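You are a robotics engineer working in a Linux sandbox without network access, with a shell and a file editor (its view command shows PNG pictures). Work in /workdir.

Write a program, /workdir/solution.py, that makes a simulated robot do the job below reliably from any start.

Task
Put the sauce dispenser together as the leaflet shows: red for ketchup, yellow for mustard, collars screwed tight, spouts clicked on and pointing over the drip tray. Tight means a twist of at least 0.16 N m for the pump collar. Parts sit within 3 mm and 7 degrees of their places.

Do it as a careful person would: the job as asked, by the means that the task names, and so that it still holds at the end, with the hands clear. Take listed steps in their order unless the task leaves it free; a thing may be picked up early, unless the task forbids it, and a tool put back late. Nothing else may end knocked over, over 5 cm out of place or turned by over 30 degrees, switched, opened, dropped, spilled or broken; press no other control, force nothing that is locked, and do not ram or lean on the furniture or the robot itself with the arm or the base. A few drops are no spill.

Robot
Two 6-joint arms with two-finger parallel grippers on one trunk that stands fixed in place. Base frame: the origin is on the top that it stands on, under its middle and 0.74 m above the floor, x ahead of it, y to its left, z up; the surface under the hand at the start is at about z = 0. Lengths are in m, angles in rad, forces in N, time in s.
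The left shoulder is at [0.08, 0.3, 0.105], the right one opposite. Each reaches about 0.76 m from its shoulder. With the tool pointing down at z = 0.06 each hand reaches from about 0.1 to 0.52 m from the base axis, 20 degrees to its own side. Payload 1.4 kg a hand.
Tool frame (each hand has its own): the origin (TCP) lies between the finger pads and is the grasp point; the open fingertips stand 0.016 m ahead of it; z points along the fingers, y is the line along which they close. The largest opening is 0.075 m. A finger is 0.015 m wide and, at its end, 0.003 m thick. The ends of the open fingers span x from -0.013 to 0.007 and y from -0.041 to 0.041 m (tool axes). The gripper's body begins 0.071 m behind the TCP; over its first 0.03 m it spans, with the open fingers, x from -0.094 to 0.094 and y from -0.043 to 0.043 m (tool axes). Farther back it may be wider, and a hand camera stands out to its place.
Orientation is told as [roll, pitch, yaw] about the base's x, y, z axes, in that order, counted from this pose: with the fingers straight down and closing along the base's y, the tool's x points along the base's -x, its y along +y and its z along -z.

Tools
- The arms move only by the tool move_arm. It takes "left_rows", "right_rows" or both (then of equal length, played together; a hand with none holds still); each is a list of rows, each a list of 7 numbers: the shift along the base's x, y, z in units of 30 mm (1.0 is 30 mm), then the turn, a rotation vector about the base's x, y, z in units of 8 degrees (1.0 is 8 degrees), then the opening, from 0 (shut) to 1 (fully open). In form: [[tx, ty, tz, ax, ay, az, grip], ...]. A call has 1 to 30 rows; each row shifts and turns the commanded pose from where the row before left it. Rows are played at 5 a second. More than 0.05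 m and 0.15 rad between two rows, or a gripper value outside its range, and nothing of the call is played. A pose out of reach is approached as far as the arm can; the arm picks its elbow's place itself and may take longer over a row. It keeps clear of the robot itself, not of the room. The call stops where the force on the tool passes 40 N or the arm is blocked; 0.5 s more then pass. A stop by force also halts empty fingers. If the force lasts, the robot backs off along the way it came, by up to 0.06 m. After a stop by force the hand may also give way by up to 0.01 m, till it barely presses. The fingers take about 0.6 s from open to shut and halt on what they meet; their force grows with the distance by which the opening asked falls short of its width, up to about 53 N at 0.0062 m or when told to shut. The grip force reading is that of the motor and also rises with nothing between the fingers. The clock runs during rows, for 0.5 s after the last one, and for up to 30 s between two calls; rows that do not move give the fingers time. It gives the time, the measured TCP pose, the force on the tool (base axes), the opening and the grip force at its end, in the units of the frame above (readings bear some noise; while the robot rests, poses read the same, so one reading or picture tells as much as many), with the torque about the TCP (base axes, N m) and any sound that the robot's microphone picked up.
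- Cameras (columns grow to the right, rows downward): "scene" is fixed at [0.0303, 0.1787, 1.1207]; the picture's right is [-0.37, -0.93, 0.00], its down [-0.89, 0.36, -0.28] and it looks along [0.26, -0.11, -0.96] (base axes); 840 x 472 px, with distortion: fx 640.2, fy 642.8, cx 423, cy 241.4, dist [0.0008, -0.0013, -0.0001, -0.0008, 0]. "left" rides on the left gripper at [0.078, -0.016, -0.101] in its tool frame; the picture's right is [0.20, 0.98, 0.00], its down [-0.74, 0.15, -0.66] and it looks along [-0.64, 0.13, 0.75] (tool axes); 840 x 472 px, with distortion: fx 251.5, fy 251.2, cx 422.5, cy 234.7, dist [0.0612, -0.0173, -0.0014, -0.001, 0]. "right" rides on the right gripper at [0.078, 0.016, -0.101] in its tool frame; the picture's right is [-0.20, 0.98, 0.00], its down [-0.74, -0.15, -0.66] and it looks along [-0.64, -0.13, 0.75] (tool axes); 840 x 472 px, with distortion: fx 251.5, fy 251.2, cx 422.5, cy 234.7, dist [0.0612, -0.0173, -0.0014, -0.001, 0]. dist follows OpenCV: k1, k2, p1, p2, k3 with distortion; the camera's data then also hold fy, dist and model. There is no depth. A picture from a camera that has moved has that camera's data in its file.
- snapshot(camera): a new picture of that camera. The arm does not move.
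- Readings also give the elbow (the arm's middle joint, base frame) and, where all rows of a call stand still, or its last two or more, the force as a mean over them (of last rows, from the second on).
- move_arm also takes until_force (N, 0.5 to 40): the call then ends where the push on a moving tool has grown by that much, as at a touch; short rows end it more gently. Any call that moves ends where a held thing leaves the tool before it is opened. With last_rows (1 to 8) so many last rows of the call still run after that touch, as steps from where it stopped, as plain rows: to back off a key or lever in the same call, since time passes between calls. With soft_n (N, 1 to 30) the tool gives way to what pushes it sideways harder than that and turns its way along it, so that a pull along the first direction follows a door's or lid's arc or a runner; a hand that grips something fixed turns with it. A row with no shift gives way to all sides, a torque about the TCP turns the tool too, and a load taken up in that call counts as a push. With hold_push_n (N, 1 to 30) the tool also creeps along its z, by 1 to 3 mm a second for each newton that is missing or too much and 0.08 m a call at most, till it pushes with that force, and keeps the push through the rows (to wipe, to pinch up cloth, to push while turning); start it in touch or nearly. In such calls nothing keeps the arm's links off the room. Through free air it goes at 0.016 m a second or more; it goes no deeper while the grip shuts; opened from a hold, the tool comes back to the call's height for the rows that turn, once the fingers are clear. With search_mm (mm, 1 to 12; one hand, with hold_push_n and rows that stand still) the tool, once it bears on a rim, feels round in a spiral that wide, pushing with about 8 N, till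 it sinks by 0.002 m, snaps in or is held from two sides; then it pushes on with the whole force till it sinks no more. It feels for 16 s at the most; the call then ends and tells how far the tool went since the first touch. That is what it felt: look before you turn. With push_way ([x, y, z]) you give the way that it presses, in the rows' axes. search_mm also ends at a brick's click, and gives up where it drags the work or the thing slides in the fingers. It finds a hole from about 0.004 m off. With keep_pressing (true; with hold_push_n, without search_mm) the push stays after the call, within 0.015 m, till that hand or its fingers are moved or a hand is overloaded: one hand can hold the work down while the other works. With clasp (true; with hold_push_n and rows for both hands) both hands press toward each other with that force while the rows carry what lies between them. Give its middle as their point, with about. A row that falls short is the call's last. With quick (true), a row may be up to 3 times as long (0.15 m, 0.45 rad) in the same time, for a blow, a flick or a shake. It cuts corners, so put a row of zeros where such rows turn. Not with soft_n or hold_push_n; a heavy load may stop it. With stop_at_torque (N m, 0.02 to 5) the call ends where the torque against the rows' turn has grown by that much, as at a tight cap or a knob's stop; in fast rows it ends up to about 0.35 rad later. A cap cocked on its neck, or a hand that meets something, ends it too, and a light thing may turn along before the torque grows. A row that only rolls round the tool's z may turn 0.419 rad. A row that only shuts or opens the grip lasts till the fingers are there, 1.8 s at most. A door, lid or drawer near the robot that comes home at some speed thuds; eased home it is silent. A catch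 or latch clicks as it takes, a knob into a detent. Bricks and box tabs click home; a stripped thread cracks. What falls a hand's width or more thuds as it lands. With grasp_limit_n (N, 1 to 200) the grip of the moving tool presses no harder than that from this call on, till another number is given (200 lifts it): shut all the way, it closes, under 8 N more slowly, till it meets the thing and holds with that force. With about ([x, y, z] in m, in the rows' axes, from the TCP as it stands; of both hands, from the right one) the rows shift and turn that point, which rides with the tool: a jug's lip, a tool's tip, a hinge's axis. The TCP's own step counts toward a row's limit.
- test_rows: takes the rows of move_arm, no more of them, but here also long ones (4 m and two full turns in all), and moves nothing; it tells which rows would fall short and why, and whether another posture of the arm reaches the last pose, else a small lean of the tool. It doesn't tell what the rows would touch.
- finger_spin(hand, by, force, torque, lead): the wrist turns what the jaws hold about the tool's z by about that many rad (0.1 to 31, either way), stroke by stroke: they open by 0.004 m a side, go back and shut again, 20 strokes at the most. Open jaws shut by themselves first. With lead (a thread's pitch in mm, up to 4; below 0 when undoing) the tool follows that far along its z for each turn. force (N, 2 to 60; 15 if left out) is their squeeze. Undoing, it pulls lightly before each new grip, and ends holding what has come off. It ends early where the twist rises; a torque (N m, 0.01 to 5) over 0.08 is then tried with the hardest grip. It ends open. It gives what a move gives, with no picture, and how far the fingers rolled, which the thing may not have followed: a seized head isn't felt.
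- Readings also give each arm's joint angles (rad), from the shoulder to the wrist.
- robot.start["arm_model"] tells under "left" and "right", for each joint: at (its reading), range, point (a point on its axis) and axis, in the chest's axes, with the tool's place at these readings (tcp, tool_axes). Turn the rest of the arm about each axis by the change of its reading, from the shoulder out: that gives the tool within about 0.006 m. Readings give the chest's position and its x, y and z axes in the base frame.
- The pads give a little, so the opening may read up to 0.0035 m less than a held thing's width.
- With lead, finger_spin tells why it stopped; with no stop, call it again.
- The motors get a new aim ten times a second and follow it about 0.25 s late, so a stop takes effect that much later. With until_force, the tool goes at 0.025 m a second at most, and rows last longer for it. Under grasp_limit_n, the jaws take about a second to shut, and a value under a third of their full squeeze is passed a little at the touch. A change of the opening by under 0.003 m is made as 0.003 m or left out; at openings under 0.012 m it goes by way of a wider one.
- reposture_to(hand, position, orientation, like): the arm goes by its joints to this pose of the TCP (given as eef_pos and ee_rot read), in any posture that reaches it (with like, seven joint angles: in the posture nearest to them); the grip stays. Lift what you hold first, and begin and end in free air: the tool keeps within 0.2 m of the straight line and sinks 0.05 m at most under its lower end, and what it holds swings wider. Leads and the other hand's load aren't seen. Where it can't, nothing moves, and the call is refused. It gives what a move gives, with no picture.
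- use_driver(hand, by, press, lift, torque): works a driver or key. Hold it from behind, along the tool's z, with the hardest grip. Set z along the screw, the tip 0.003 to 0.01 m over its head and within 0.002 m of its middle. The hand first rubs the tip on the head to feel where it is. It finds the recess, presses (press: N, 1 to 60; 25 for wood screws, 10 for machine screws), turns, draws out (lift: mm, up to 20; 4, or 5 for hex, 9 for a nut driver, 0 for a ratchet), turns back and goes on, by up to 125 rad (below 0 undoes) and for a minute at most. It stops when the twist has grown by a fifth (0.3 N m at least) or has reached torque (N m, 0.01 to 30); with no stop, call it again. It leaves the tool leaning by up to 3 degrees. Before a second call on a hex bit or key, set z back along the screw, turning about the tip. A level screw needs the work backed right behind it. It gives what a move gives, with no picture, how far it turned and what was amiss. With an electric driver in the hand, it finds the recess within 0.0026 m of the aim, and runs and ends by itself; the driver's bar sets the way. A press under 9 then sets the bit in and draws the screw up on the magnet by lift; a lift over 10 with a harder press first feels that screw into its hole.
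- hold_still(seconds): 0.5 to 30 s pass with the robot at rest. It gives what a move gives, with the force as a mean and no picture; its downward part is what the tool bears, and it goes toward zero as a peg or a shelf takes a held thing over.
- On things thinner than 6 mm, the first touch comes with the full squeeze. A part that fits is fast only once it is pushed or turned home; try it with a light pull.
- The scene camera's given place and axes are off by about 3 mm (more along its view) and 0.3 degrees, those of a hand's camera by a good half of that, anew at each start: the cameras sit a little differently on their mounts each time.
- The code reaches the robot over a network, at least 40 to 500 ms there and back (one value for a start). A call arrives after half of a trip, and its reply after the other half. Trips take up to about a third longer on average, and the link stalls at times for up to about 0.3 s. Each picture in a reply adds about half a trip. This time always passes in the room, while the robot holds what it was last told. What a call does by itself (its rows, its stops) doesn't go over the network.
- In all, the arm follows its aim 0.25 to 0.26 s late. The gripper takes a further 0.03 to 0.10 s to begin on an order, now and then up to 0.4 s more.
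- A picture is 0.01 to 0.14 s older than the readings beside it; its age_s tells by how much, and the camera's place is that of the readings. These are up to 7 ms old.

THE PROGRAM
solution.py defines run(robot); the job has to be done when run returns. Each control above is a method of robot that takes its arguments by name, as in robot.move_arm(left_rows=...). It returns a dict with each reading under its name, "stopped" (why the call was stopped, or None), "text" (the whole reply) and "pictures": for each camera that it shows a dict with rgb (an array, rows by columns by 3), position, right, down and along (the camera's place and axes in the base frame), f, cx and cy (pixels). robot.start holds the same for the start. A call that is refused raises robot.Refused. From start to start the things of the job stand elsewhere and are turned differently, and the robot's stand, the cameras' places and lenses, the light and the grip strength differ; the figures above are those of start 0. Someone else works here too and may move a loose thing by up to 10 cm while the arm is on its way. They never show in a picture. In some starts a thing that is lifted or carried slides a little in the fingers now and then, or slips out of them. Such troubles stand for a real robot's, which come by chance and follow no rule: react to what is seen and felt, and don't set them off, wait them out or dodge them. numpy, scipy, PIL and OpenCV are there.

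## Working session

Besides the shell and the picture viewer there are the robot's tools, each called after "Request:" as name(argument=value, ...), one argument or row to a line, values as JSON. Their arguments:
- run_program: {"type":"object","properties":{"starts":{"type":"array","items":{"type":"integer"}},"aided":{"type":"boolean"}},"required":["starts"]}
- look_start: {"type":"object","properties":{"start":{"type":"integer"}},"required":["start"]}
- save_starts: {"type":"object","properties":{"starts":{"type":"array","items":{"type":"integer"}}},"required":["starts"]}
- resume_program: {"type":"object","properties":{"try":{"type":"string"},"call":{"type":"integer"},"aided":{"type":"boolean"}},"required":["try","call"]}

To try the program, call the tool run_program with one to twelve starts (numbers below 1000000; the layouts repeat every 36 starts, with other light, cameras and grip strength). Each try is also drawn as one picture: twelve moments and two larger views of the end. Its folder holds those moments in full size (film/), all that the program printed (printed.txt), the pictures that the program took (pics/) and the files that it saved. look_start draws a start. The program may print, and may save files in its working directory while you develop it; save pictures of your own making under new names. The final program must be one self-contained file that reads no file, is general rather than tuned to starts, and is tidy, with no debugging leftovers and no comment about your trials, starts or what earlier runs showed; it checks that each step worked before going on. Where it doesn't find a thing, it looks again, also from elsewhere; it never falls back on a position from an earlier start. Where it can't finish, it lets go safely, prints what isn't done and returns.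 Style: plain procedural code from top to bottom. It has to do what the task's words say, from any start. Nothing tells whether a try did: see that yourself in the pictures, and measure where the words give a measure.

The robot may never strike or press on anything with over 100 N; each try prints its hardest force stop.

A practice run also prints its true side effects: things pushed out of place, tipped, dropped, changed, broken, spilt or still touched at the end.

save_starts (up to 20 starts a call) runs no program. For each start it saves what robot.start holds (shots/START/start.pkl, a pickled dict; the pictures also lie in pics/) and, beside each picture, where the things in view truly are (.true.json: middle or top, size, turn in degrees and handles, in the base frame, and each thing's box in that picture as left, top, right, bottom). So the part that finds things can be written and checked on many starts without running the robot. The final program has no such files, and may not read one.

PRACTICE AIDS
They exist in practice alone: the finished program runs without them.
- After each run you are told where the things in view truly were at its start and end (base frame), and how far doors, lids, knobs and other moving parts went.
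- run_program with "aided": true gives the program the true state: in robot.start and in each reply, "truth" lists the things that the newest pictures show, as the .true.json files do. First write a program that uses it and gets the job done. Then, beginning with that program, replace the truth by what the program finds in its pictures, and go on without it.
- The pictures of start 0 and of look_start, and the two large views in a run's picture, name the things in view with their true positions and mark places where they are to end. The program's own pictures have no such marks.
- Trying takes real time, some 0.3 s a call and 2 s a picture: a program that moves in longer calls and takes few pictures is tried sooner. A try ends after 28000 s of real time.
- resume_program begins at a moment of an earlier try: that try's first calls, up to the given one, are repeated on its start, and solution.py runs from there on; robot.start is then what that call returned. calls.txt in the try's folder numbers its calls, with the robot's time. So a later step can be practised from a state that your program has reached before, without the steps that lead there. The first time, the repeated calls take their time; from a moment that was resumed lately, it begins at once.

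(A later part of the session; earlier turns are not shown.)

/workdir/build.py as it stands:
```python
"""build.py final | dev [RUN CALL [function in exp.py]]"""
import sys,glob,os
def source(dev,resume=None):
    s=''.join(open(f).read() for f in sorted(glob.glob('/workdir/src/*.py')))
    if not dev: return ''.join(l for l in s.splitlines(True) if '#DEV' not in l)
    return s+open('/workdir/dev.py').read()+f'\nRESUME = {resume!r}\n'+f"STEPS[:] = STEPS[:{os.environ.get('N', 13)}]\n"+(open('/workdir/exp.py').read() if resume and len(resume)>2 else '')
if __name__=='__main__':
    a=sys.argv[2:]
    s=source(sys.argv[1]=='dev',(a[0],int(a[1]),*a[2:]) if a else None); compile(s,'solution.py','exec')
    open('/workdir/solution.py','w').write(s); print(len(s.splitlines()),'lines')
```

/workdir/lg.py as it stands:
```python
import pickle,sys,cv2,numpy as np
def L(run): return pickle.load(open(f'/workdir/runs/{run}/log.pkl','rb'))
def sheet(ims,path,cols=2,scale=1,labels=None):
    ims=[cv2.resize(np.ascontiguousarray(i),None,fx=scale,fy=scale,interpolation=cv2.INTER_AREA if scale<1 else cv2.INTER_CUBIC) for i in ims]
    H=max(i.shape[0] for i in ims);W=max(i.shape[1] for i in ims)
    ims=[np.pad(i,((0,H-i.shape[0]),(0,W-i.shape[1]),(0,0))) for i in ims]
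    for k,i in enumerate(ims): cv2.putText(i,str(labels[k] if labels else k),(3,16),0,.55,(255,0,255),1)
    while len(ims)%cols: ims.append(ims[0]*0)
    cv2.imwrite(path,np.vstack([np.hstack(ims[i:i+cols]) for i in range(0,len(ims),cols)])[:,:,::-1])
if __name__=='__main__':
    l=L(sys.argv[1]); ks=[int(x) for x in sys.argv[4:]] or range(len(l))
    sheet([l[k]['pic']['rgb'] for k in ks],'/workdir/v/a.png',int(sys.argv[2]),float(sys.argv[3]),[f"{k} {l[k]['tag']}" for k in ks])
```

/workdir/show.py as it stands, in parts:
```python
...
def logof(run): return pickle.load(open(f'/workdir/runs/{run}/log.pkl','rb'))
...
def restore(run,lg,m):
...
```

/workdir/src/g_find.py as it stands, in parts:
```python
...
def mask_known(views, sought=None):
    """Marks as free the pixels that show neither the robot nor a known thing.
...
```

View /workdir/v/a.png

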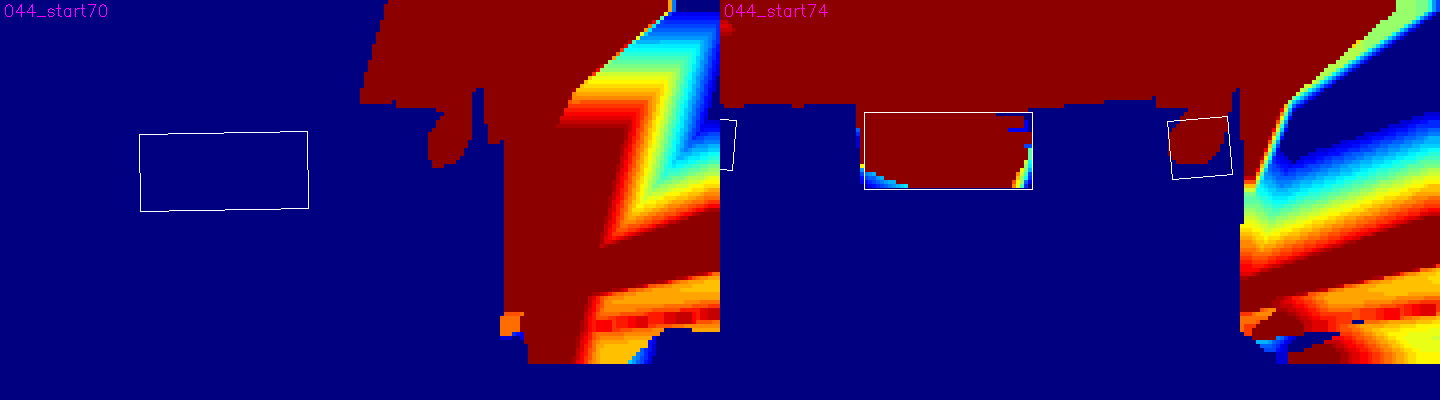

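```bash
cd /workdir && cat t.py && grep -n "def map_room" -A75 src/g_find.py
```

```text
from t4 import *
import sys
ims=[]
runs=sys.argv[1:]
for run in runs:
    lg=logof(run); st=lg['points'][0][2]; room=np.unpackbits(st['room']).reshape(MAP_SIZE)>0
    h=(room*np.arange(1,37)).max(2)
    im=cv2.applyColorMap((h*7).astype(np.uint8),cv2.COLORMAP_JET)[::-1,::-1,::-1].copy(); im=cv2.resize(im,None,fx=4,fy=4,interpolation=0)
    seen={}
    for m in lg['views'][::-1]:
        for t in m['truth'] or []: 
            if t['name'] in('leaflet','yellow mustard refill','utensil crock'): seen[t['name']]=t
    for t in seen.values():
        T=shift(*t['centre'])@turn('z',t['yaw']*DEG); p=apply(T,CORNERS[[0,2,6,4]]*np.array(t['size'])/2)
        u=np.c_[(0.9-p[:,1])*400,(1-p[:,0])*400].astype(np.int32); cv2.polylines(im,[u],True,(255,255,255),1)
    ims.append(im)
    if len(runs)<3: print(seen)
sheet(ims,'/workdir/v/a.png',2 if len(runs)<5 else 3,1 if len(runs)<5 else .6,runs)
298:def map_room(views):
299-    """Maps what else stands on the table: all that no picture sees the table through."""
300-    hidden, seen = VOXELS[..., 0] > 0.08, np.zeros(MAP_SIZE, bool)
301-    mask_known(views)
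302-    for view in views:
303-        table = cv2.erode((view.other < 0.4).astype(np.uint8), np.ones((3, 3)))
304-        shows = at_pixels(view.free * (1 + table), project(view, VOXELS[hidden]))
305-        seen[hidden] |= shows == 1
306-        hidden[hidden] = shows < 2
307-    set_room(ndimage.binary_opening(np.logical_and.accumulate(hidden & seen, axis=2), np.ones((3, 3, 3))))
308-
309-
310-def set_room(filled):
311-    S.room = ndimage.distance_transform_edt(~filled) * CELL if filled.any() else np.ones(MAP_SIZE)
312-
313-
314-def clear_room(thing):
315-    """Takes a thing that has now been found off the map of unknown things."""
316-    filled = S.room == 0
317-    own = distance_to(thing.kind, apply(inv(thing.T), VOXELS[filled])) < 25 * MM
318-    if own.any():
319-        filled[filled] = ~own
320-        set_room(ndimage.binary_opening(filled, np.ones((3, 3, 3))))
```

```bash
cd /workdir && cat rp.py && cat src/e_sight.py | sed -n 1,200p
```

```text
"""Offline replay of a try's survey pictures."""
from show import *
def shots(run):
    lg=logof(run); begin(RS(lg['calls'][0][2])); D.truth=lg['calls'][0][2].get('truth')
    out=[(0,'scene',lg['calls'][0][2],lg['calls'][0][2])]; last=lg['calls'][0][2]
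    for c in lg['calls'][1:]:
        if not isinstance(c[2],dict): continue
        if 'left_ee_rot' in c[2]: last=c[2]
        if c[0]=='snapshot':
            cam=c[1]['camera']; out.append((c[2]['pictures'][cam]['rgb'],cam,c[2],last))
    return out
def mkview(run,s):
    n,cam,rep,last=s; take_readings(last); D.n=n
    p=dict(rep['pictures'][cam]); p['rgb']=rgb_of(run,n,cam); v=view_of(cam,p); v.rgb=p['rgb']
    for t in rep.get('truth') or []:
        if not any(t['name']==u['name'] and norm(np.subtract(t['centre'],u['centre']))<.01 for u in D.truth): D.truth=D.truth+[t]
    return v
def stages(run):
    """Pictures of the first and second calibration (by the log's call numbers)."""
    ns=[int(l.split()[0][1:]) for l in open(f'runs/{run}/dbg.txt') if '] calibration' in l]
    sh=shots(run)
    return sh[:3],[s for s in sh[3:] if s[0]<=ns[0]],[s for s in sh[3:] if len(ns)>1 and ns[0]<s[0]<=ns[1]]
def cal(run,views,shs):
    for hand in SIDE:
        views+=[mkview(run,s) for s in shs if s[1]==hand]
        S.calibration[hand]=guess_wrist(hand,[v for v in views if v.camera==hand])
    m=adjust_all(views,(10,7,5,3,2,2)); print('cal',np.round(m,2))
def offline(run,upto=2):
    a,b,c=stages(run); D.found=lambda t,f:0
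    views=[mkview(run,s) for s in a]; map_afresh(views,[])
    cal(run,views,b); map_afresh(views,loose())
    if upto>1 and c: cal(run,views,c); map_afresh(views,loose('ball')+loose('spring'))
    return views

# ---------------------------------------------------------------- pictures

FINGER_HULLS = [np.array(points) * MM for points in (
    [[7, 0, 16], [7, 3, 16], [-4, 0, 15], [-4, 3, 15], [8, 0, -15], [8, 7, -15], [-22, 0, -15], [-22, 7, -15]],
    [[8, 0, -15], [8, 7, -15], [-22, 0, -15], [-22, 7, -15], [8, 25, -53], [8, 26, -70], [8, 0, -70], [-55, 0, -70],
     [-55, 26, -70]])]
BODY_HULL = corners(box([-94, -48, -110], [8, 48, -63]))


def camera_pose(picture):
    axes = np.array([picture["right"], picture["down"], picture["along"]]).T
    return pose(picture["position"], Rotation.from_matrix(axes).as_matrix())


def project(view, points):
    p = (points - view.T[:3, 3]) @ view.T[:3, :3]
    xy = p[..., :2] / np.maximum(p[..., 2:], 1e-3)
    x, y = xy[..., 0], xy[..., 1]
    k1, k2, p1, p2, k3 = view.dist
    r2 = np.minimum(x * x + y * y, 4.2)
    scale = 1 + r2 * (k1 + r2 * (k2 + r2 * k3))
    bent = np.stack([x * scale + 2 * p1 * x * y + p2 * (r2 + 2 * x * x),
                     y * scale + p1 * (r2 + 2 * y * y) + 2 * p2 * x * y], -1)
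    return np.clip(bent * view.f + view.centre, -3000, 3000)


def depth_in(view, points):
    return (points - view.T[:3, 3]) @ view.T[:3, 2]


def at_pixels(image, pixels, outside=0):
    x, y = np.round(pixels[..., 0]).astype(int), np.round(pixels[..., 1]).astype(int)
    inside = (x >= 2) & (y >= 2) & (x < image.shape[1] - 2) & (y < image.shape[0] - 2)
    return np.where(inside, image[y * inside, x * inside], outside)


def paint(mask, pixels, value=1):
    cv2.fillConvexPoly(mask, cv2.convexHull(np.round(pixels * 16).astype(np.int32)), value, shift=4)


def robot_mask(view):
    """The pixels that the robot may cover."""
    mask = np.zeros(view.image.shape[:2], np.uint8)
    groups = [(TRUNK_BALLS[:, :3], TRUNK_BALLS[:, 3])]
    for hand in SIDE:
        centres, radii = arm_balls(hand, S.q[hand], hand_balls(hand, S.opening[hand]))
        if hand == view.camera:
            tool = view.T @ inv(nudged(S.mount[hand], S.calibration[hand][9:]))
            fingers = [(hull + [0, S.opening[hand] / 2, 0]) * [1, s, 1] for hull in FINGER_HULLS for s in (-1, 1)]
            for hull in fingers + [BODY_HULL]:
                paint(mask, project(view, apply(tool, hull)))
            centres, radii = centres[:6], radii[:6]
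        else:
            radii = radii + np.where(np.arange(len(radii)) < ARM_BALL_COUNT, 15, 8) * MM
        groups.append((centres, radii))
        plate = base_of(hand) + CORNERS * [0.04, 0.105, 0.002]
        if depth_in(view, plate).min() > 0.02:
            paint(mask, project(view, plate))
    for centres, radii in groups:
        for centre, radius in zip(centres - view.T[:3, 3], radii):
            if centre @ view.T[:3, 2] > 1.2 * radius:
                rim = CIRCLE[::3] @ axes_along(centre).T * radius / np.sqrt(1 - (radius / norm(centre)) ** 2)
                paint(mask, project(view, view.T[:3, 3] + centre + rim))
    return cv2.dilate(mask, np.ones((3, 3) if view.camera == "scene" else (7, 7))) > 0


def view_of(camera, picture):
    view = SimpleNamespace(camera=camera, image=cv2.GaussianBlur(picture["rgb"].astype(np.float32), (0, 0), 0.6),
                           f=np.array([picture["f"], picture.get("fy", picture["f"])]),
                           centre=np.array([picture["cx"], picture["cy"]]), dist=picture.get("dist", np.zeros(5)),
                           given=camera_pose(picture), tones=None)
    if camera == "scene":
        view.T = nudged(view.given, S.scene_error)
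    else:
        view.q = S.q[camera] = solve_joints(camera, view.given @ inv(S.mount[camera]))
        view.T = camera_at(camera, view.q, S.calibration[camera])
        if S.held[camera]:
            S.held[camera].T = tool_now(camera) @ S.held[camera].in_hand
    view.robot = robot_mask(view)
    view.n = D.n  #DEV
    return view


def look(camera):
    return view_of(camera, S.robot.snapshot(camera=camera)["pictures"][camera])


# ---------------------------------------------------------------- fitting shapes to edges

SWELL = {"spring": 1.0}  # by how many pixels a whole outline may look wider or narrower; a quarter for the rest
TRUST = 0.1  # neighbouring edge points err alike, so each counts for this much of a measurement
SHINY = ("ball", "spring")  # these mirror their surroundings and show few true edges


def in_the_way(view, points, but):
    """Which points other things hide."""
    eye, hidden = view.T[:3, 3], np.zeros(len(points), bool)
    rays = (points - eye) / norm(points - eye, axis=1, keepdims=True)
    for thing in S.things:
        near = norm(np.cross(rays, middle_of(thing) - eye), axis=1) < RADIUS[thing.kind]
        if thing is not but and near.any():
            back = inv(thing.T)
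            hidden[near] |= hides(thing.kind, apply(back, points[near]), apply(back, eye))
    return hidden


def edge_offsets(view, pixels, normals, reach, outermost):
    """Along each normal: the distance to the likeliest edge in the picture, and its strength."""
    pitch = 0.5 if reach <= 6 else 1.0
    along = np.arange(-reach - 1, reach + 1.01, pitch)
    profile = 0
    for side in (-1, 0, 1):
        grid = ((pixels + side * normals[:, ::-1] * [1, -1])[:, None] + along[:, None] * normals[:, None]).astype(np.float32)
        profile = profile + cv2.remap(view.image, grid, None, cv2.INTER_LINEAR, borderMode=cv2.BORDER_REPLICATE) / 3
    slope = norm(profile[:, 2:] - profile[:, :-2], axis=2) / (2 * pitch)
    before, here, after, along = slope[:, :-2], slope[:, 1:-1], slope[:, 2:], along[2:-2]
    merit = ((here >= before) & (here > after)) * np.sqrt(here)
    merit = np.minimum(merit, 3) * np.exp(along / 2 / reach) if outermost else merit * np.exp(-(along / reach) ** 2)
    best = np.arange(len(pixels)), merit.argmax(1)
    a, b, c = before[best], here[best], after[best]
    return along[best[1]] + pitch * np.clip(0.5 * (a - c) / np.minimum(a - 2 * b + c, -1e-6), -0.5, 0.5), b * (merit[best] > 0)


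def sharp_edges(kind, points, steps, eye):
    """Of a part's edges, those with something farther off behind them: its silhouette, and the near inside of the tray's rim."""
    across = np.cross(steps, points - eye)
    sides = (points - eye) @ (across / norm(across, axis=1, keepdims=True)).T
    sharp = np.minimum(sides.max(0), -sides.min(0)) < 0.3 * MM
    if kind == "tray":
        inner = (abs(points[:, :2]) < POINTS[kind].max(0)[:2] - MM).all(1)
        sharp = np.where(inner, across[:, 2] * np.cross(steps, points)[:, 2] < 0, sharp)
    return sharp


def edge_terms(view, thing, pivot, reach):
    """For the thing's visible edges: how they move as it shifts and turns about the pivot, and where the picture has them."""
    eye = apply(inv(thing.T), view.T[:3, 3])
    local, steps = outline(thing.kind, eye)
    points = apply(thing.T, local)
    pixels = project(view, points)
    seen = ~at_pixels(view.robot, pixels, True)
    if seen.sum() < 8:
        return None
    tangents = (project(view, points + 0.1 * steps @ thing.T[:3, :3].T) - pixels) * 10
    length = norm(tangents, axis=1) + 1e-9
    normals = tangents[:, ::-1] * [1, -1] / length[:, None]
    normals *= np.sign(((pixels - pixels.mean(0)) * normals).sum(1, keepdims=True))
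    if thing.kind in ("tray", *SHINY):
        seen &= sharp_edges(thing.kind, local, steps, eye)
    seen[seen] = ~hides(thing.kind, local[seen], eye)
    seen[seen] = ~in_the_way(view, points[seen], thing)
    if seen.sum() < 8:
        return None
    points, pixels, normals = points[seen], pixels[seen], normals[seen]
    pull = np.stack([((project(view, points + 1e-5 * e) - pixels) * normals).sum(1) / 1e-5 for e in np.eye(3)], 1)
    offsets, strength = edge_offsets(view, pixels, normals, reach, thing.kind in SHINY)
    return SimpleNamespace(J=np.c_[pull, np.cross(points - pivot, pull)], offsets=offsets, strength=strength,
                           points=points, pixels=pixels, normals=normals, spacing=np.minimum(length[seen] / 3, 1))


def all_edges(view, things, pivot, reach):
    found = [terms for terms in (edge_terms(view, thing, pivot, reach) for thing in things) if terms]
    return found and SimpleNamespace(**{name: np.concatenate([getattr(t, name) for t in found]) for name in vars(found[0])})


def edge_scorer(view, things):
    """The things' visible edge points, and a function that rates pixels for them by the edges that the picture has near there."""
    terms = all_edges(view, things, np.zeros(3), 2)
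    if not terms:
        return np.zeros((0, 3)), lambda pixels: pixels.sum((-1, -2))
    dx, dy = (cv2.Sobel(view.image, -1, *d) / 8 for d in ((1, 0), (0, 1)))
    maps = [cv2.GaussianBlur(np.minimum(norm(dx * np.cos(a) + dy * np.sin(a), axis=2), 8), (0, 0), 3) for a in np.arange(4) * np.pi / 4]
    maps = np.array([m - across for m, across in zip(maps, maps[2:] + maps[:2])]) * ~view.robot
    bins = np.round(np.arctan2(terms.normals[::2, 1], terms.normals[::2, 0]) * 4 / np.pi).astype(int) % 4

    def rate(pixels):
        x, y = np.moveaxis(np.clip(pixels, 0, np.array(maps.shape[:0:-1]) - 1).astype(int), -1, 0)
        return maps[bins, y, x] @ terms.spacing[::2]

    return terms.points[::2], rate


def confirmed(found):
    """The share of the expected edges that the picture shows."""
    return sum(t.spacing @ ((abs(t.offsets) < 0.9) & (t.strength > 2.5)) for t in found) / (1 + sum(t.spacing.sum() for t in found))


def robust(terms, residuals, reach):
    return terms.spacing * np.minimum(terms.strength / 8, 1) ** 2 / 0.6 ** 2 / (1 + (residuals / (0.35 * reach)) ** 2) ** 2


def refine(view, things, frame, doubt, start=np.zeros(6), reaches=(5, 3, 2, 2)):
    """The motion that lays the things, moved as one, over the picture's edges.

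    doubt is the spread of its shift (mm) and turn (degrees) in the frame's axes, about the
    frame's origin. Also gives the share of the expected edges that the picture then confirms.
    """
    axes = np.kron(np.eye(2), frame[:3, :3])
    swell = SWELL.get(things[0].kind, 0.25)
```

```bash
cd /workdir && cat show.py && cat t4.py && grep -n "def survey" -A75 src/k_job.py
```

```text
"""show.py RUN [-s scale] [-c cols] [-z x0,y0,x1,y1] [-r] idx...   (no idx: list)"""
import sys,pickle,glob,argparse
import build
from lg import sheet
exec(compile(build.source(True),'sol','exec'))
def logof(run): return pickle.load(open(f'/workdir/runs/{run}/log.pkl','rb'))
import functools,os
@functools.lru_cache(None)
def files_of(run):
    fs=sorted((f for f in glob.glob(f'/workdir/runs/{run}/pics/*.png') if int(os.path.basename(f).split('_')[0])>0),key=lambda f:int(os.path.basename(f).split('_')[0]))
    ns=[p['rgb'] for c in logof(run)['calls'][1:] if isinstance(c[2],dict) for p in (c[2].get('pictures') or {}).values()]
    return dict(zip(ns[::-1],fs[::-1]))
def rgb_of(run,n,cam): return cv2.imread(files_of(run)[n] if n else f'/workdir/runs/{run}/pics/000_{cam}.png')[:,:,::-1].copy()
class RS:
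    def __init__(s,start): s.start=start
def restore(run,lg,m):
    begin(RS(lg.get('first') or lg['calls'][0][2]))
    S.missing=[]; D.truth=m['truth']
    S.things,S.q,S.opening,S.calibration=m['things'],dict(m['q']),m['opening'],m['calibration']
    vars(S).update(m.get('extra',{}))
    S.dispenser=next((t for t in S.things if t.kind=='dispenser'),None)
    rgb=rgb_of(run,m['n'],m['camera'])
    v=SimpleNamespace(camera=m['camera'],T=m['T'],f=m['f'],centre=m['centre'],dist=m['dist'],rgb=rgb,tones=None,n=m['n'],image=cv2.GaussianBlur(rgb.astype(np.float32),(0,0),.6))
    v.q=S.q.get(m['camera']); v.robot=np.unpackbits(m['robot']).reshape(rgb.shape[:2])>0 if 'robot' in m else robot_mask(v)
    return v
def overlay(v,sc=1,robot=True,dots=True,gain=1.0):
    im=cv2.resize(np.clip(v.rgb*gain,0,255).astype(np.uint8),None,fx=sc,fy=sc,interpolation=cv2.INTER_CUBIC)
    if robot:
        cs,_=cv2.findContours(cv2.resize(v.robot.astype(np.uint8),None,fx=sc,fy=sc,interpolation=0),cv2.RETR_LIST,cv2.CHAIN_APPROX_NONE); cv2.drawContours(im,cs,-1,(255,0,255),1)
    for t in S.things if dots else []:
        e=edge_terms(v,t,t.T[:3,3],2)
        if e:
            for u in e.pixels: cv2.circle(im,tuple(np.round((u+.5)*sc-.5).astype(int)),0 if sc<2.5 else 1,(0,255,0) if t.state!='held' else (0,255,255),-1)
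    return im
def crop(run,n,kind,size=520,gain=1.3,dots=True,k=1.1,v=None,t=None):
    if v is None:
        lg=logof(run); m=[m for m in lg['views'] if m['n']==n][-1]; v=restore(run,lg,m)
    if t is None: t=min((t for t in S.things if t.kind==kind),key=lambda t:norm(middle_of(t)-apply(v.T,np.array([0,0,.13]))))
    p=middle_of(t); d=(p-v.T[:3,3])@v.T[:3,2]; u=project(v,p); sc=size/2/(RADIUS[t.kind]/d*v.f[0]*k)
    im=cv2.warpAffine(np.clip(v.rgb*float(gain),0,255).astype(np.uint8),np.array([[sc,0,size/2-sc*u[0]],[0,sc,size/2-sc*u[1]]]),(size,size),flags=cv2.INTER_CUBIC)
    for t in S.things if dots else []:
        e=edge_terms(v,t,t.T[:3,3],2)
        for w in e.pixels if e else []: cv2.circle(im,tuple(np.round((w-u)*sc+size/2).astype(int)),1,(0,255,0),-1)
    return im
if __name__=='__main__':
    ap=argparse.ArgumentParser();ap.add_argument('run');ap.add_argument('idx',nargs='*',type=int);ap.add_argument('-s',type=float,default=1);ap.add_argument('-c',type=int,default=2)
    ap.add_argument('-z');ap.add_argument('-r',action='store_true');ap.add_argument('-p',action='store_true');ap.add_argument('-g',type=float,default=1.0);a=ap.parse_args()
    lg=logof(a.run)
    if not a.idx: print(' '.join(f"{m['n']}:{m['tag']}" for m in lg['views'])); sys.exit()
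    ims=[];labels=[]
    for n in a.idx:
        m=[m for m in lg['views'] if m['n']==n][-1]
        im=overlay(restore(a.run,lg,m),a.s,a.r,not a.p,a.g)
        if a.z: x0,y0,x1,y1=[int(int(x)*a.s) for x in a.z.split(',')]; im=im[y0:y1,x0:x1]
        ims.append(im);labels.append(f"{n} {m['tag']}")
    sheet(ims,'/workdir/v/a.png',a.c,1,labels)
from show import *
import show
def state_at(run,n):
    lg=logof(run); m=[m for m in lg['views'] if m['n']<=n][-1]; v=restore(run,lg,m)
    st=([p for p in lg['points'] if p[0]<=n] or lg['points'][:1])[-1][2]; set_room(np.unpackbits(st['room']).reshape(MAP_SIZE)>0)
    for h in SIDE: S.held[h]=next((t for t in S.things if t.state=='held'),None) if m['held'][h] else None
    S.failed=[]
    return v,lg
if __name__=='__main__':
  for n in (117,152):
    v,lg=state_at('040_start43',n); hand='left'; t=S.held[hand]
    print(n,S.q, t.T[:3,3], clearance(hand,S.q[hand][None],S.opening[hand],other_arm=True))
    for spot in list(free_spots(t))[:60]:
        c,tool=ways_to_hold(hand,t,spot,LIFT,inv(t.in_hand)[None])
        if np.isfinite(c[0]):
            q=joints_for(hand,shift(z=LIFT)@tool[0]); 
            print(spot[:2,3],round(heading(spot)/DEG),c.round(1),q.round(2),(clearance(hand,q[None],S.opening[hand],other_arm=True)/MM).round(),(clearance(hand,q[None],S.opening[hand])/MM).round(),find_path(hand,q) is not None)
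45:def survey():
46-    """Maps the table and calibrates the arms: roughly from afar, then well from near the dispenser."""
47-    views = [view_of("scene", S.robot.start["pictures"]["scene"])]
48-    for hand in SIDE:
49-        travel(hand, np.r_[S.q[hand][0], TUCKED[1:]])
50-    views += scene_views()
51-    map_afresh(views, [])
52-    calibrate(views, panorama)
53-    map_afresh(views, loose())
54-    if not loose("dispenser"):
55-        look_around(views)
56-    need(loose("dispenser"), "the dispenser is nowhere to be seen")
57-    calibrate(views, lambda hand: lookouts(hand, middle_of(S.dispenser)))
58-    map_afresh(views, loose("ball") + loose("spring"))
59-    look_around(views)
60-    map_room(views)
61-    for view in views:  #DEV
62-        mark("survey", view)  #DEV
63-
64-
65-def find_again():
66-    """Looks for what has gone missing: from above, from near where it was last seen, and all round."""
67-    views = scene_views()
68-    for thing in still_missing():
69-        place = middle_of(thing) * [1, 1, 0]
70-        hand = min(SIDE, key=lambda hand: abs(norm(place - base_of(hand)) - 0.35))
71-        if thing.may_lie and park(OTHER[hand]):
72-            views += pictures_from(hand, lookouts(hand, place), 3)
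73-    update_map(views)
74-    for view in views[2:]:  #DEV
75-        mark("again", view)  #DEV
76-    look_around(views)
77-    for thing in S.missing:
78-        thing.sought = True
79-    return views
80-
81-
82-def parts_for(kind, place):
83-    return [thing for thing in loose(kind) if thing.colour in (None, place)]
84-
85-
86-def look_harder(views, kind, place):
87-    """Seeks a part in each picture by itself, as pictures that disagree blur a small thing; at last also where it was ruled out."""
88-    for ghosts in (S.ghosts, []):
89-        S.ghosts = ghosts
90-        for some in (views, views[:2], *([view] for view in views)):
91-            for thing in [thing for thing in S.missing if thing.kind == kind and thing.colour in (None, place)][:1]:
92-                look_for(some, thing)
93-            if parts_for(kind, place):
94-                return
95-
96-
97-def bring(kind, place):
98-    """Picks up a part for the place, by way of a spot on the table if need be. Gives the hand that has it."""
99-    for _ in range(4):
100-        views = [look("scene")]
101-        forget_moved(views)
102-        if any(thing.kind in (kind, "dispenser") or not thing.sought for thing in still_missing()):
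103-            views = find_again()
104-        if not parts_for(kind, place):
105-            look_harder(views, kind, place)
106-        need(parts_for(kind, place), f"the {kind} is nowhere to be seen")
107-        need(loose("dispenser"), "the dispenser is nowhere to be seen")
108-        S.slack = {hand: np.eye(4) for hand in SIDE}
109-        plan = plan_move(parts_for(kind, place), place)
110-        if not np.isfinite(plan.cost):
111-            attempt(drag_nearer, plan.thing)
112-            lose(plan.thing)
113-            continue
114-        pick(plan)
115-        if plan.direct:
116-            return plan.hand
117-        set_down(plan.hand, plan.goal)
118-    raise Setback(f"no hand can bring the {kind} to its place")
119-
120-
```

```bash
cd /workdir && sed -n 1,297p src/g_find.py
```

```text
# ---------------------------------------------------------------- finding things

WANTED = [("dispenser", None), ("tray", None), ("plunger", "red"), ("plunger", "yellow"), ("spout", "red"), ("spout", "yellow"),
          ("rest", None)] + [(kind, None) for kind in ("collar", "barrel", "ball", "spring") for _ in range(2)]
TONES = {"dispenser": "plain", "tray": "dark", "collar": "dark", "barrel": "light", "rest": "light", "spring": "plain", "ball": "plain"}
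HEADINGS = {"dispenser": np.arange(0, 360, 30), "spout": np.arange(0, 360, 8), "tray": np.arange(0, 180, 12), "rest": np.arange(0, 180, 20)}
GRID_STEP, REST_TOP = 4 * MM, 14 * MM
DISPENSER_TOP = HULLS["dispenser"][0][HULLS["dispenser"][0][:, 2] > 89 * MM]
SEARCH_GRID = np.stack(np.meshgrid(np.arange(-0.16, 0.92, GRID_STEP), np.arange(-0.85, 0.85, GRID_STEP), [0], indexing="ij"), -1)[:, :, 0]
IN_REACH = np.minimum(*[norm(SEARCH_GRID - base_of(hand), axis=2) for hand in SIDE]) < 0.85
WORK_AREA = SEARCH_GRID[70:190:4, 90:340:4].reshape(-1, 3)


def ramp(values, low, high):
    return np.clip((values - low) / (high - low), 0, 1)


def tones(view):
    """For each tone, how much each pixel has it, as against the blue of the table."""
    if view.tones is None:
        red, green, blue = np.moveaxis(np.log(view.image + 6), -1, 0)
        measures = np.array([red - blue, red - green, green - blue, (red + green + blue) / 3])
        pixels = project(view, WORK_AREA)
        pixels = pixels[~at_pixels(view.robot, pixels, True) & ~in_the_way(view, WORK_AREA, None)]
        samples = np.array([at_pixels(m, pixels) for m in measures]) if len(pixels) > 30 else measures[:, ~view.robot]
        table = np.median(samples[:, samples[0] <= np.median(samples[0])], axis=1)
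        warmth, redness, yellowness, brightness = measures - table[:, None, None]
        red, yellow = ramp(redness, 0.5, 0.8), ramp(yellowness, 0.55, 0.95)
        grey = 1 - np.maximum(red, yellow)
        dark = grey * ramp(-brightness, 0.2, 0.6) * ramp(warmth, 0.05, 0.2)
        other = np.maximum(ramp(warmth, 0.08, 0.28), ramp(-brightness, 0.6, 1.0))
        view.tones = {"red": red * (1 - yellow), "yellow": yellow, "other": other, "plain": grey * other, "dark": dark,
                      "light": grey * other * ramp(brightness, -0.5, 0.1)}
        view.tones = {name: tone.astype(np.float16) for name, tone in view.tones.items()}
    return view.tones


def silhouettes(view, kind, T):
    """The pixels of the corners of each convex piece of a part."""
    if kind == "ball":
        centre = apply(T, MIDDLE[kind])
        return [project(view, centre + mirrored_horizon(view.T[:3, 3] - centre) * MIDDLE[kind][2])]
    hulls = [points[depth_in(view, points) > 4 * MM] for points in (apply(T, hull) for hull in HULLS[kind])]
    return [project(view, points) for points in hulls if len(points)]


def off_white(view, rest):
    """The pixels of the ball rest's top without its holes, and how much each pixel differs from that top's white."""
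    top, holes = np.zeros((2, *view.robot.shape), np.uint8)
    paint(top, project(view, apply(rest.T, CORNERS * [0.049, 0.019, 0] + [0, 0, REST_TOP])))
    for x in (-25 * MM, 25 * MM):
        paint(holes, project(view, apply(rest.T, CIRCLE * 7 * MM + [x, 0, REST_TOP])))
    top, brightness = top > holes, np.log(view.image.mean(2) + 6)
    return top, np.where(top, ramp(np.median(brightness[top]) - brightness, 0.08, 0.3), 1) if top.any() else 1


def mask_known(views, sought=None):
    """Marks as free the pixels that show neither the robot nor a known thing.

    For a ball, the top of its rest is like the table; for a tray that was lost, the dispenser's ledge is.
    """
    for view in views:
        mask, unlike = view.robot.astype(np.uint8), None
        for thing in sorted(S.things, key=lambda thing: thing.kind != "rest"):
            if thing is not sought and depth_in(view, middle_of(thing)) > 15 * MM - RADIUS[thing.kind]:
                for k, pixels in enumerate(silhouettes(view, thing.kind, thing.T)):
                    if not (k == 1 and thing is S.dispenser and sought and sought.kind == "tray" and sought.may_lie):
                        paint(mask, pixels)
                if thing.kind == "rest" and sought and sought.kind == "ball":
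                    top, unlike = off_white(view, thing)
                    mask[top & ~view.robot] = 0
        view.free = cv2.dilate(mask, np.ones((3, 3))) == 0
        view.tone, view.other = (tones(view)[name] for name in ((sought.colour or TONES[sought.kind]) if sought else "other", "other"))
        if unlike is not None:
            view.tone, view.other = np.float16(view.tone * unlike), np.float16(view.other * unlike)


def likeness(view, thing, T):
    """How well the thing's silhouette at T, in its tone, stands out from the table; and how much of it is in sight."""
    if depth_in(view, apply(T, POINTS[thing.kind])).min() < 15 * MM:
        return 0.0, 0.0
    pieces = silhouettes(view, thing.kind, T)
    pixels = np.vstack(pieces)
    rim = int(np.clip(4 * MM * view.f[0] / norm(T[:3, 3] - view.T[:3, 3]), 2, 6))
    low, high = pixels.min(0).astype(int) - rim - 2, pixels.max(0).astype(int) + rim + 3
    (x0, y0), (x1, y1) = np.maximum(low, 0), np.minimum(high, view.free.shape[::-1])
    if min(x1 - x0, y1 - y0) < 3 or (high - low).max() > 1200:
        return 0.0, 0.0
    mask = np.zeros((high - low)[::-1], np.uint8)
    for piece in pieces:
        paint(mask, piece - low)
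    window, inner = np.s_[y0:y1, x0:x1], np.s_[y0 - low[1]:y1 - low[1], x0 - low[0]:x1 - low[0]]
    if thing.kind == "dispenser":  # its sides may mirror the table, so its top counts for more
        paint(mask, project(view, apply(T, DISPENSER_TOP)) - low, 4)
    inside = mask[inner] * view.free[window]
    around = ((cv2.dilate(mask, np.ones((2 * rim + 1,) * 2)) > 0) & (mask == 0))[inner] & view.free[window]
    if min(inside.sum(), around.sum()) < 12:
        return 0.0, 0.0
    tone, other = np.float32(view.tone[window]), np.float32(view.other[window])
    return np.average(tone, weights=inside) - (0.6 * tone[around] + 0.4 * other[around]).mean(), inside.sum() / mask.sum()


def evidence(views, thing, T):
    """The likeness over all pictures, and how much of the thing they show in all."""
    scores, shares = np.array([likeness(view, thing, T) for view in views]).T
    return scores @ shares / (shares.sum() + 0.25), shares.sum()


def climb(views, thing, T):
    """Shifts and turns the pose on the table till the silhouette fits best."""
    best = evidence(views, thing, T)[0]
    for size in np.array([16, 8, 4, 2, 1]) * MM:
        for _ in range(8 if size < RADIUS[thing.kind] / 2 else 0):
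            steps, frame = np.array([-size, size]), shift(*apply(T, MIDDLE[thing.kind])) @ turn("z", heading(T))
            moves = [*shift(x=steps), *shift(y=steps)]
            if thing.kind in HEADINGS or lying(T):
                moves += [*turn("z", steps / RADIUS[thing.kind])]
            trials = frame @ np.array(moves) @ inv(frame) @ T
            merits = [evidence(views, thing, trial)[0] for trial in trials]
            if max(merits) <= best:
                break
            best, T = max(merits), trials[np.argmax(merits)]
    return T


def from_above(views, layers_of, height):
    """The layers of all pictures, laid on the search grid at that height and averaged; and last, where any picture shows it."""
    sums = 0
    for view in views:
        layers = np.dstack([*layers_of(view), np.ones_like(view.free)])
        pixels = project(view, SEARCH_GRID + [0, 0, height]).astype(np.float32)
        sums = sums + cv2.remap(np.float32(layers * view.free[..., None]), pixels, None, cv2.INTER_LINEAR)
    return np.moveaxis(sums / np.maximum(sums[..., -1:], 1), -1, 0)


def peaks_of(response, size):
    peaks = (response == cv2.dilate(response, np.ones((2 * int(size) + 3,) * 2))) & (response > 0.08) & IN_REACH
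    return SEARCH_GRID[peaks][np.argsort(-response[peaks])]


def ruled_out(thing, place):
    """Whether a close look has shown that no such thing is there."""
    return any(kind == thing.kind and norm((place - ghost)[:2]) < 0.025 for kind, ghost in S.ghosts)


def blobs(views, thing):
    """Places on the table where patches of the thing's tone and about its size show."""
    height = 0.09 if thing.kind == "dispenser" else MIDDLE[thing.kind][2]
    tone, other, seen = from_above(views, lambda view: (view.tone, view.tone if thing.colour else view.other), height)
    width = np.ptp(POINTS[thing.kind][:, :2], axis=0).min() / GRID_STEP
    too_wide = cv2.morphologyEx(np.where(seen < 0.9, 1, other), cv2.MORPH_OPEN, np.ones((int(0.75 * width) * 2 + 5,) * 2))
    size = 0.3 * width
    places = peaks_of(cv2.GaussianBlur(tone * (1 - too_wide), (0, 0), size) - 0.7 * cv2.GaussianBlur(other, (0, 0), 2.5 * size), size)
    return [place for place in places if not ruled_out(thing, place)][:10]


def necks(views):
    """Places where a dark hole in a light top shows, at the height of the dispenser's necks."""
    dark, light, seen = from_above(views, lambda view: (tones(view)["dark"], tones(view)["light"]), PARTS["barrel"].entry)
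    filled = cv2.morphologyEx(cv2.blur(light + 0.4 * (1 - seen), (3, 3)), cv2.MORPH_CLOSE, np.ones((13, 13)))
    return peaks_of(cv2.GaussianBlur(dark * filled, (0, 0), 3) - 0.5 * cv2.GaussianBlur(dark, (0, 0), 9), 5)[:4]


def fit_resting(view, thing, expected, lift=0.01, enough=0):
    """Fits a thing that rests on a level top to the picture's edges, drawn toward the expected pose. Gives the share confirmed."""
    doubt = [3.5, 3.5, lift, 0.01, 0.01, 5 if thing.kind in HEADINGS or lying(thing.T) else 0.01]
    frame = shift(*apply(expected, MIDDLE[thing.kind]))
    start, thing.T = difference(thing.T @ inv(expected) @ frame, frame), expected
    motion, match = refit(view, [thing], frame, doubt, start, enough, (5, 3, 2, 2) if view.camera == "scene" else (8, 5, 3, 2, 2))
    thing.T = motion @ expected
    return match


def likely_poses(views, thing):
    """Poses on the table, or for a ball on its rest, in which the thing looks more or less like the pictures; the best first."""
    series = [turn("z", HEADINGS.get(thing.kind, np.zeros(1)) * DEG)]
    for T in TOPPLED.get(thing.kind, []) if thing.may_lie else []:
        series.append(turn("z", HEADINGS.get(thing.kind, np.arange(0, 360 if abs(T[2, 2]) < 0.5 else 1, 15)) * DEG) @ T)
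    series = [shift(*place) @ poses for place in blobs(views, thing) for poses in series]
    if thing.kind == "ball":
        series += [rest.T @ shift(np.arange(-48, 49, 6) * MM, y * MM, REST_TOP) for rest in loose("rest") for y in range(-18, 19, 6)]
    if thing.kind == "tray" and thing.may_lie:
        series += [S.dispenser.T @ PLACES["front"] @ shift(z=z * MM)[None] for z in (4, 11)]
    if not thing.may_lie:
        series.append(thing.T[None])
    if thing is S.dispenser:
        series += [shift(*neck) @ spins(10) @ inv(PLACES[place]) for neck in necks(views) for place in LABELS]
    starts = []
    for poses in series:
        merits = np.array([evidence(views, thing, T)[0] for T in poses])
        peaks = (merits >= np.roll(merits, 1)) & (merits >= np.roll(merits, -1)) | (thing is S.dispenser and len(poses) < 20)
        starts += [(merit, T) for merit, T in zip(merits[peaks], poses[peaks]) if merit > 0.1]
    return [T for _, T in sorted(starts, key=lambda start: -start[0])]


def sightings(views, thing):
    """Poses at which the pictures may show the thing, each with its merit."""
    for rank, start in enumerate(likely_poses(views, thing)[:14 if thing is S.dispenser else 10 if thing.may_lie else 5]):
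        thing.T, match = climb(views, thing, start), 0.6
        for view in views:
            if view.camera == "scene":
                find_nozzle(view, thing)
        if thing.kind not in SHINY:
            view = max(views, key=lambda view: detail(view, thing))
            match = fit_resting(view, thing, thing.T)
            if thing is S.dispenser and rank < 5 and match < 0.7:
                match = fit_near(view, thing, thing.T, thing.T, [8, 8, 0.01, 0.01, 0.01, 5], 0.7)
        score = evidence(views, thing, thing.T)[0]
        D.cands.append((thing.kind, thing.colour, score, match, thing.T))  #DEV
        least_score, least_match = {"ball": (0.5, 0), "spring": (0.35, 0), "dispenser": (0.2, 0.55)}.get(thing.kind, (0.27, 0.4))
        apart = all(distance_to(other.kind, apply(inv(other.T), middle_of(thing))) > 3 * MM for other in S.things)
        if score > least_score and match > least_match and (apart or thing is S.dispenser):
            yield score + match, thing.T


def find_nozzle(view, spout):
    """Turns a spout about its cap if the picture has its nozzle clearly elsewhere. Gives the share of the nozzle that shows."""
    if spout.kind != "spout" or abs(spout.T[2, 2]) < 0.5:
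        return 0.0
    mask = view.robot.astype(np.uint8)
    for kind, T in [("spout", spout.T)] + [(t.kind, t.T) for t in S.things if t.kind == "plunger" and t.colour == spout.colour]:
        for pixels in silhouettes(view, kind, T)[:2 if kind == "spout" else None]:
            paint(mask, pixels)
    angles = np.arange(-180, 180) * DEG
    points = apply(spout.T @ turn("z", angles), NOZZLE)
    aside = np.cross(np.gradient(points, axis=1), points - view.T[:3, 3])
    aside *= 8 * MM / norm(aside, axis=2, keepdims=True)
    middle, *sides = (at_pixels(tones(view)[spout.colour], project(view, points + k * aside)) for k in (0, -1, 1))
    in_sight = at_pixels(mask == 0, project(view, points), False) & ~in_the_way(view, points.reshape(-1, 3), spout).reshape(middle.shape)
    shows = (middle - np.maximum(*sides)) * in_sight
    merit = ndimage.gaussian_filter1d((shows - 0.4 * in_sight).mean(1), 1.5)
    only_elsewhere = merit[len(angles) // 2] < 0.05 < merit.max()
    best = np.argmax(merit - 0.03 * abs(angles) + (angles == 0) * (0.08 if only_elsewhere else 0.24))
    D.nozzle = merit[180], merit.max(), angles[merit.argmax()] / DEG  #DEV
    spout.T = spout.T @ turn("z", angles[best])
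    return shows[best].mean()


def detail(view, thing):
    """How well a picture shows the thing: the share in sight, weighed by its size there."""
    return likeness(view, thing, thing.T)[1] ** 2 * view.f[0] / norm(view.T[:3, 3] - thing.T[:3, 3])


def lose(thing, may_lie=True):
    S.things = [other for other in S.things if other is not thing]
    S.missing = [other for other in S.missing if other is not thing] + [thing]
    thing.state, thing.may_lie, thing.sought = "loose", may_lie, False


def loose(kind=None):
    return [thing for thing in S.things if thing.state == "loose" and kind in (None, thing.kind)]


def on_dispenser(thing):
    place = apply(inv(S.dispenser.T), middle_of(thing))
    return thing is not S.dispenser and (abs(place[:2]) < POINTS["dispenser"].max(0)[:2]).all()


def forget_moved(views):
    """Forgets loose things that the pictures contradict."""
    for thing in loose():
        mask_known(views, thing)
        score, seen = evidence(views, thing, thing.T)
        if seen > 0.6 and score < 0.1 and lowest(thing) < 3.5 * MM and not on_dispenser(thing):
            log("  lost", thing.kind, thing.colour, round(score, 2), round(seen, 2), thing.T[:2, 3])  #DEV
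            lose(thing)


def look_for(views, thing):
    """Puts a missing thing on the map if the pictures show it."""
    mask_known(views, thing)
    before, found = thing.T, list(sightings(views, thing))
    thing.T = max(found, key=lambda sighting: sighting[0])[1] if found else before
    if found:
        S.missing = [other for other in S.missing if other is not thing]
        S.things.append(thing)
        clear_room(thing)
        D.found(thing, found)  #DEV


def largest_first(things):
    return sorted(things, key=lambda thing: WANTED.index((thing.kind, thing.colour)))


def update_map(views):
    """Looks in the pictures for all that has moved or is missing."""
    forget_moved(views)
    for thing in largest_first(S.missing):
        look_for(views, thing)
    for thing in [thing for thing in S.things if thing.state == "fitted"]:
        before, thing.T = thing.T, S.dispenser.T @ thing.seat
        if thing.kind == "tray" and displacement(thing, before) > 20 * MM:  # a jolt may have thrown it out
            lose(thing)
```

```bash
cd /workdir && cat > t6.py <<'E'
from show import *
import sys
run=sys.argv[1]
lg=logof(run); ms=[m for m in lg['views'] if m['tag']=='survey']
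print([(m['n'],m['camera']) for m in ms])
vs=[restore(run,lg,m) for m in ms]
mask_known(vs)
ims=[]
for v in vs[:int(sys.argv[2]) if len(sys.argv)>2 else 12]:
    im=v.rgb.copy(); tb=(v.other<0.4)&v.free
    im[tb]=(im[tb]*[.6,1,.6]).astype(np.uint8); im[~(v.free>0)]//=3
    ims.append(im)
sheet(ims,'/workdir/v/a.png',3,.6,[f"{v.n} {v.camera}" for v in vs])
E
python3 t6.py 044_start70
```

```text
[(0, 'scene'), (9, 'scene'), (14, 'scene'), (17, 'left'), (20, 'left'), (23, 'left'), (28, 'right'), (33, 'left'), (36, 'left'), (39, 'left'), (42, 'left'), (45, 'left'), (50, 'right'), (53, 'right'), (56, 'right'), (59, 'right'), (62, 'right')]
```

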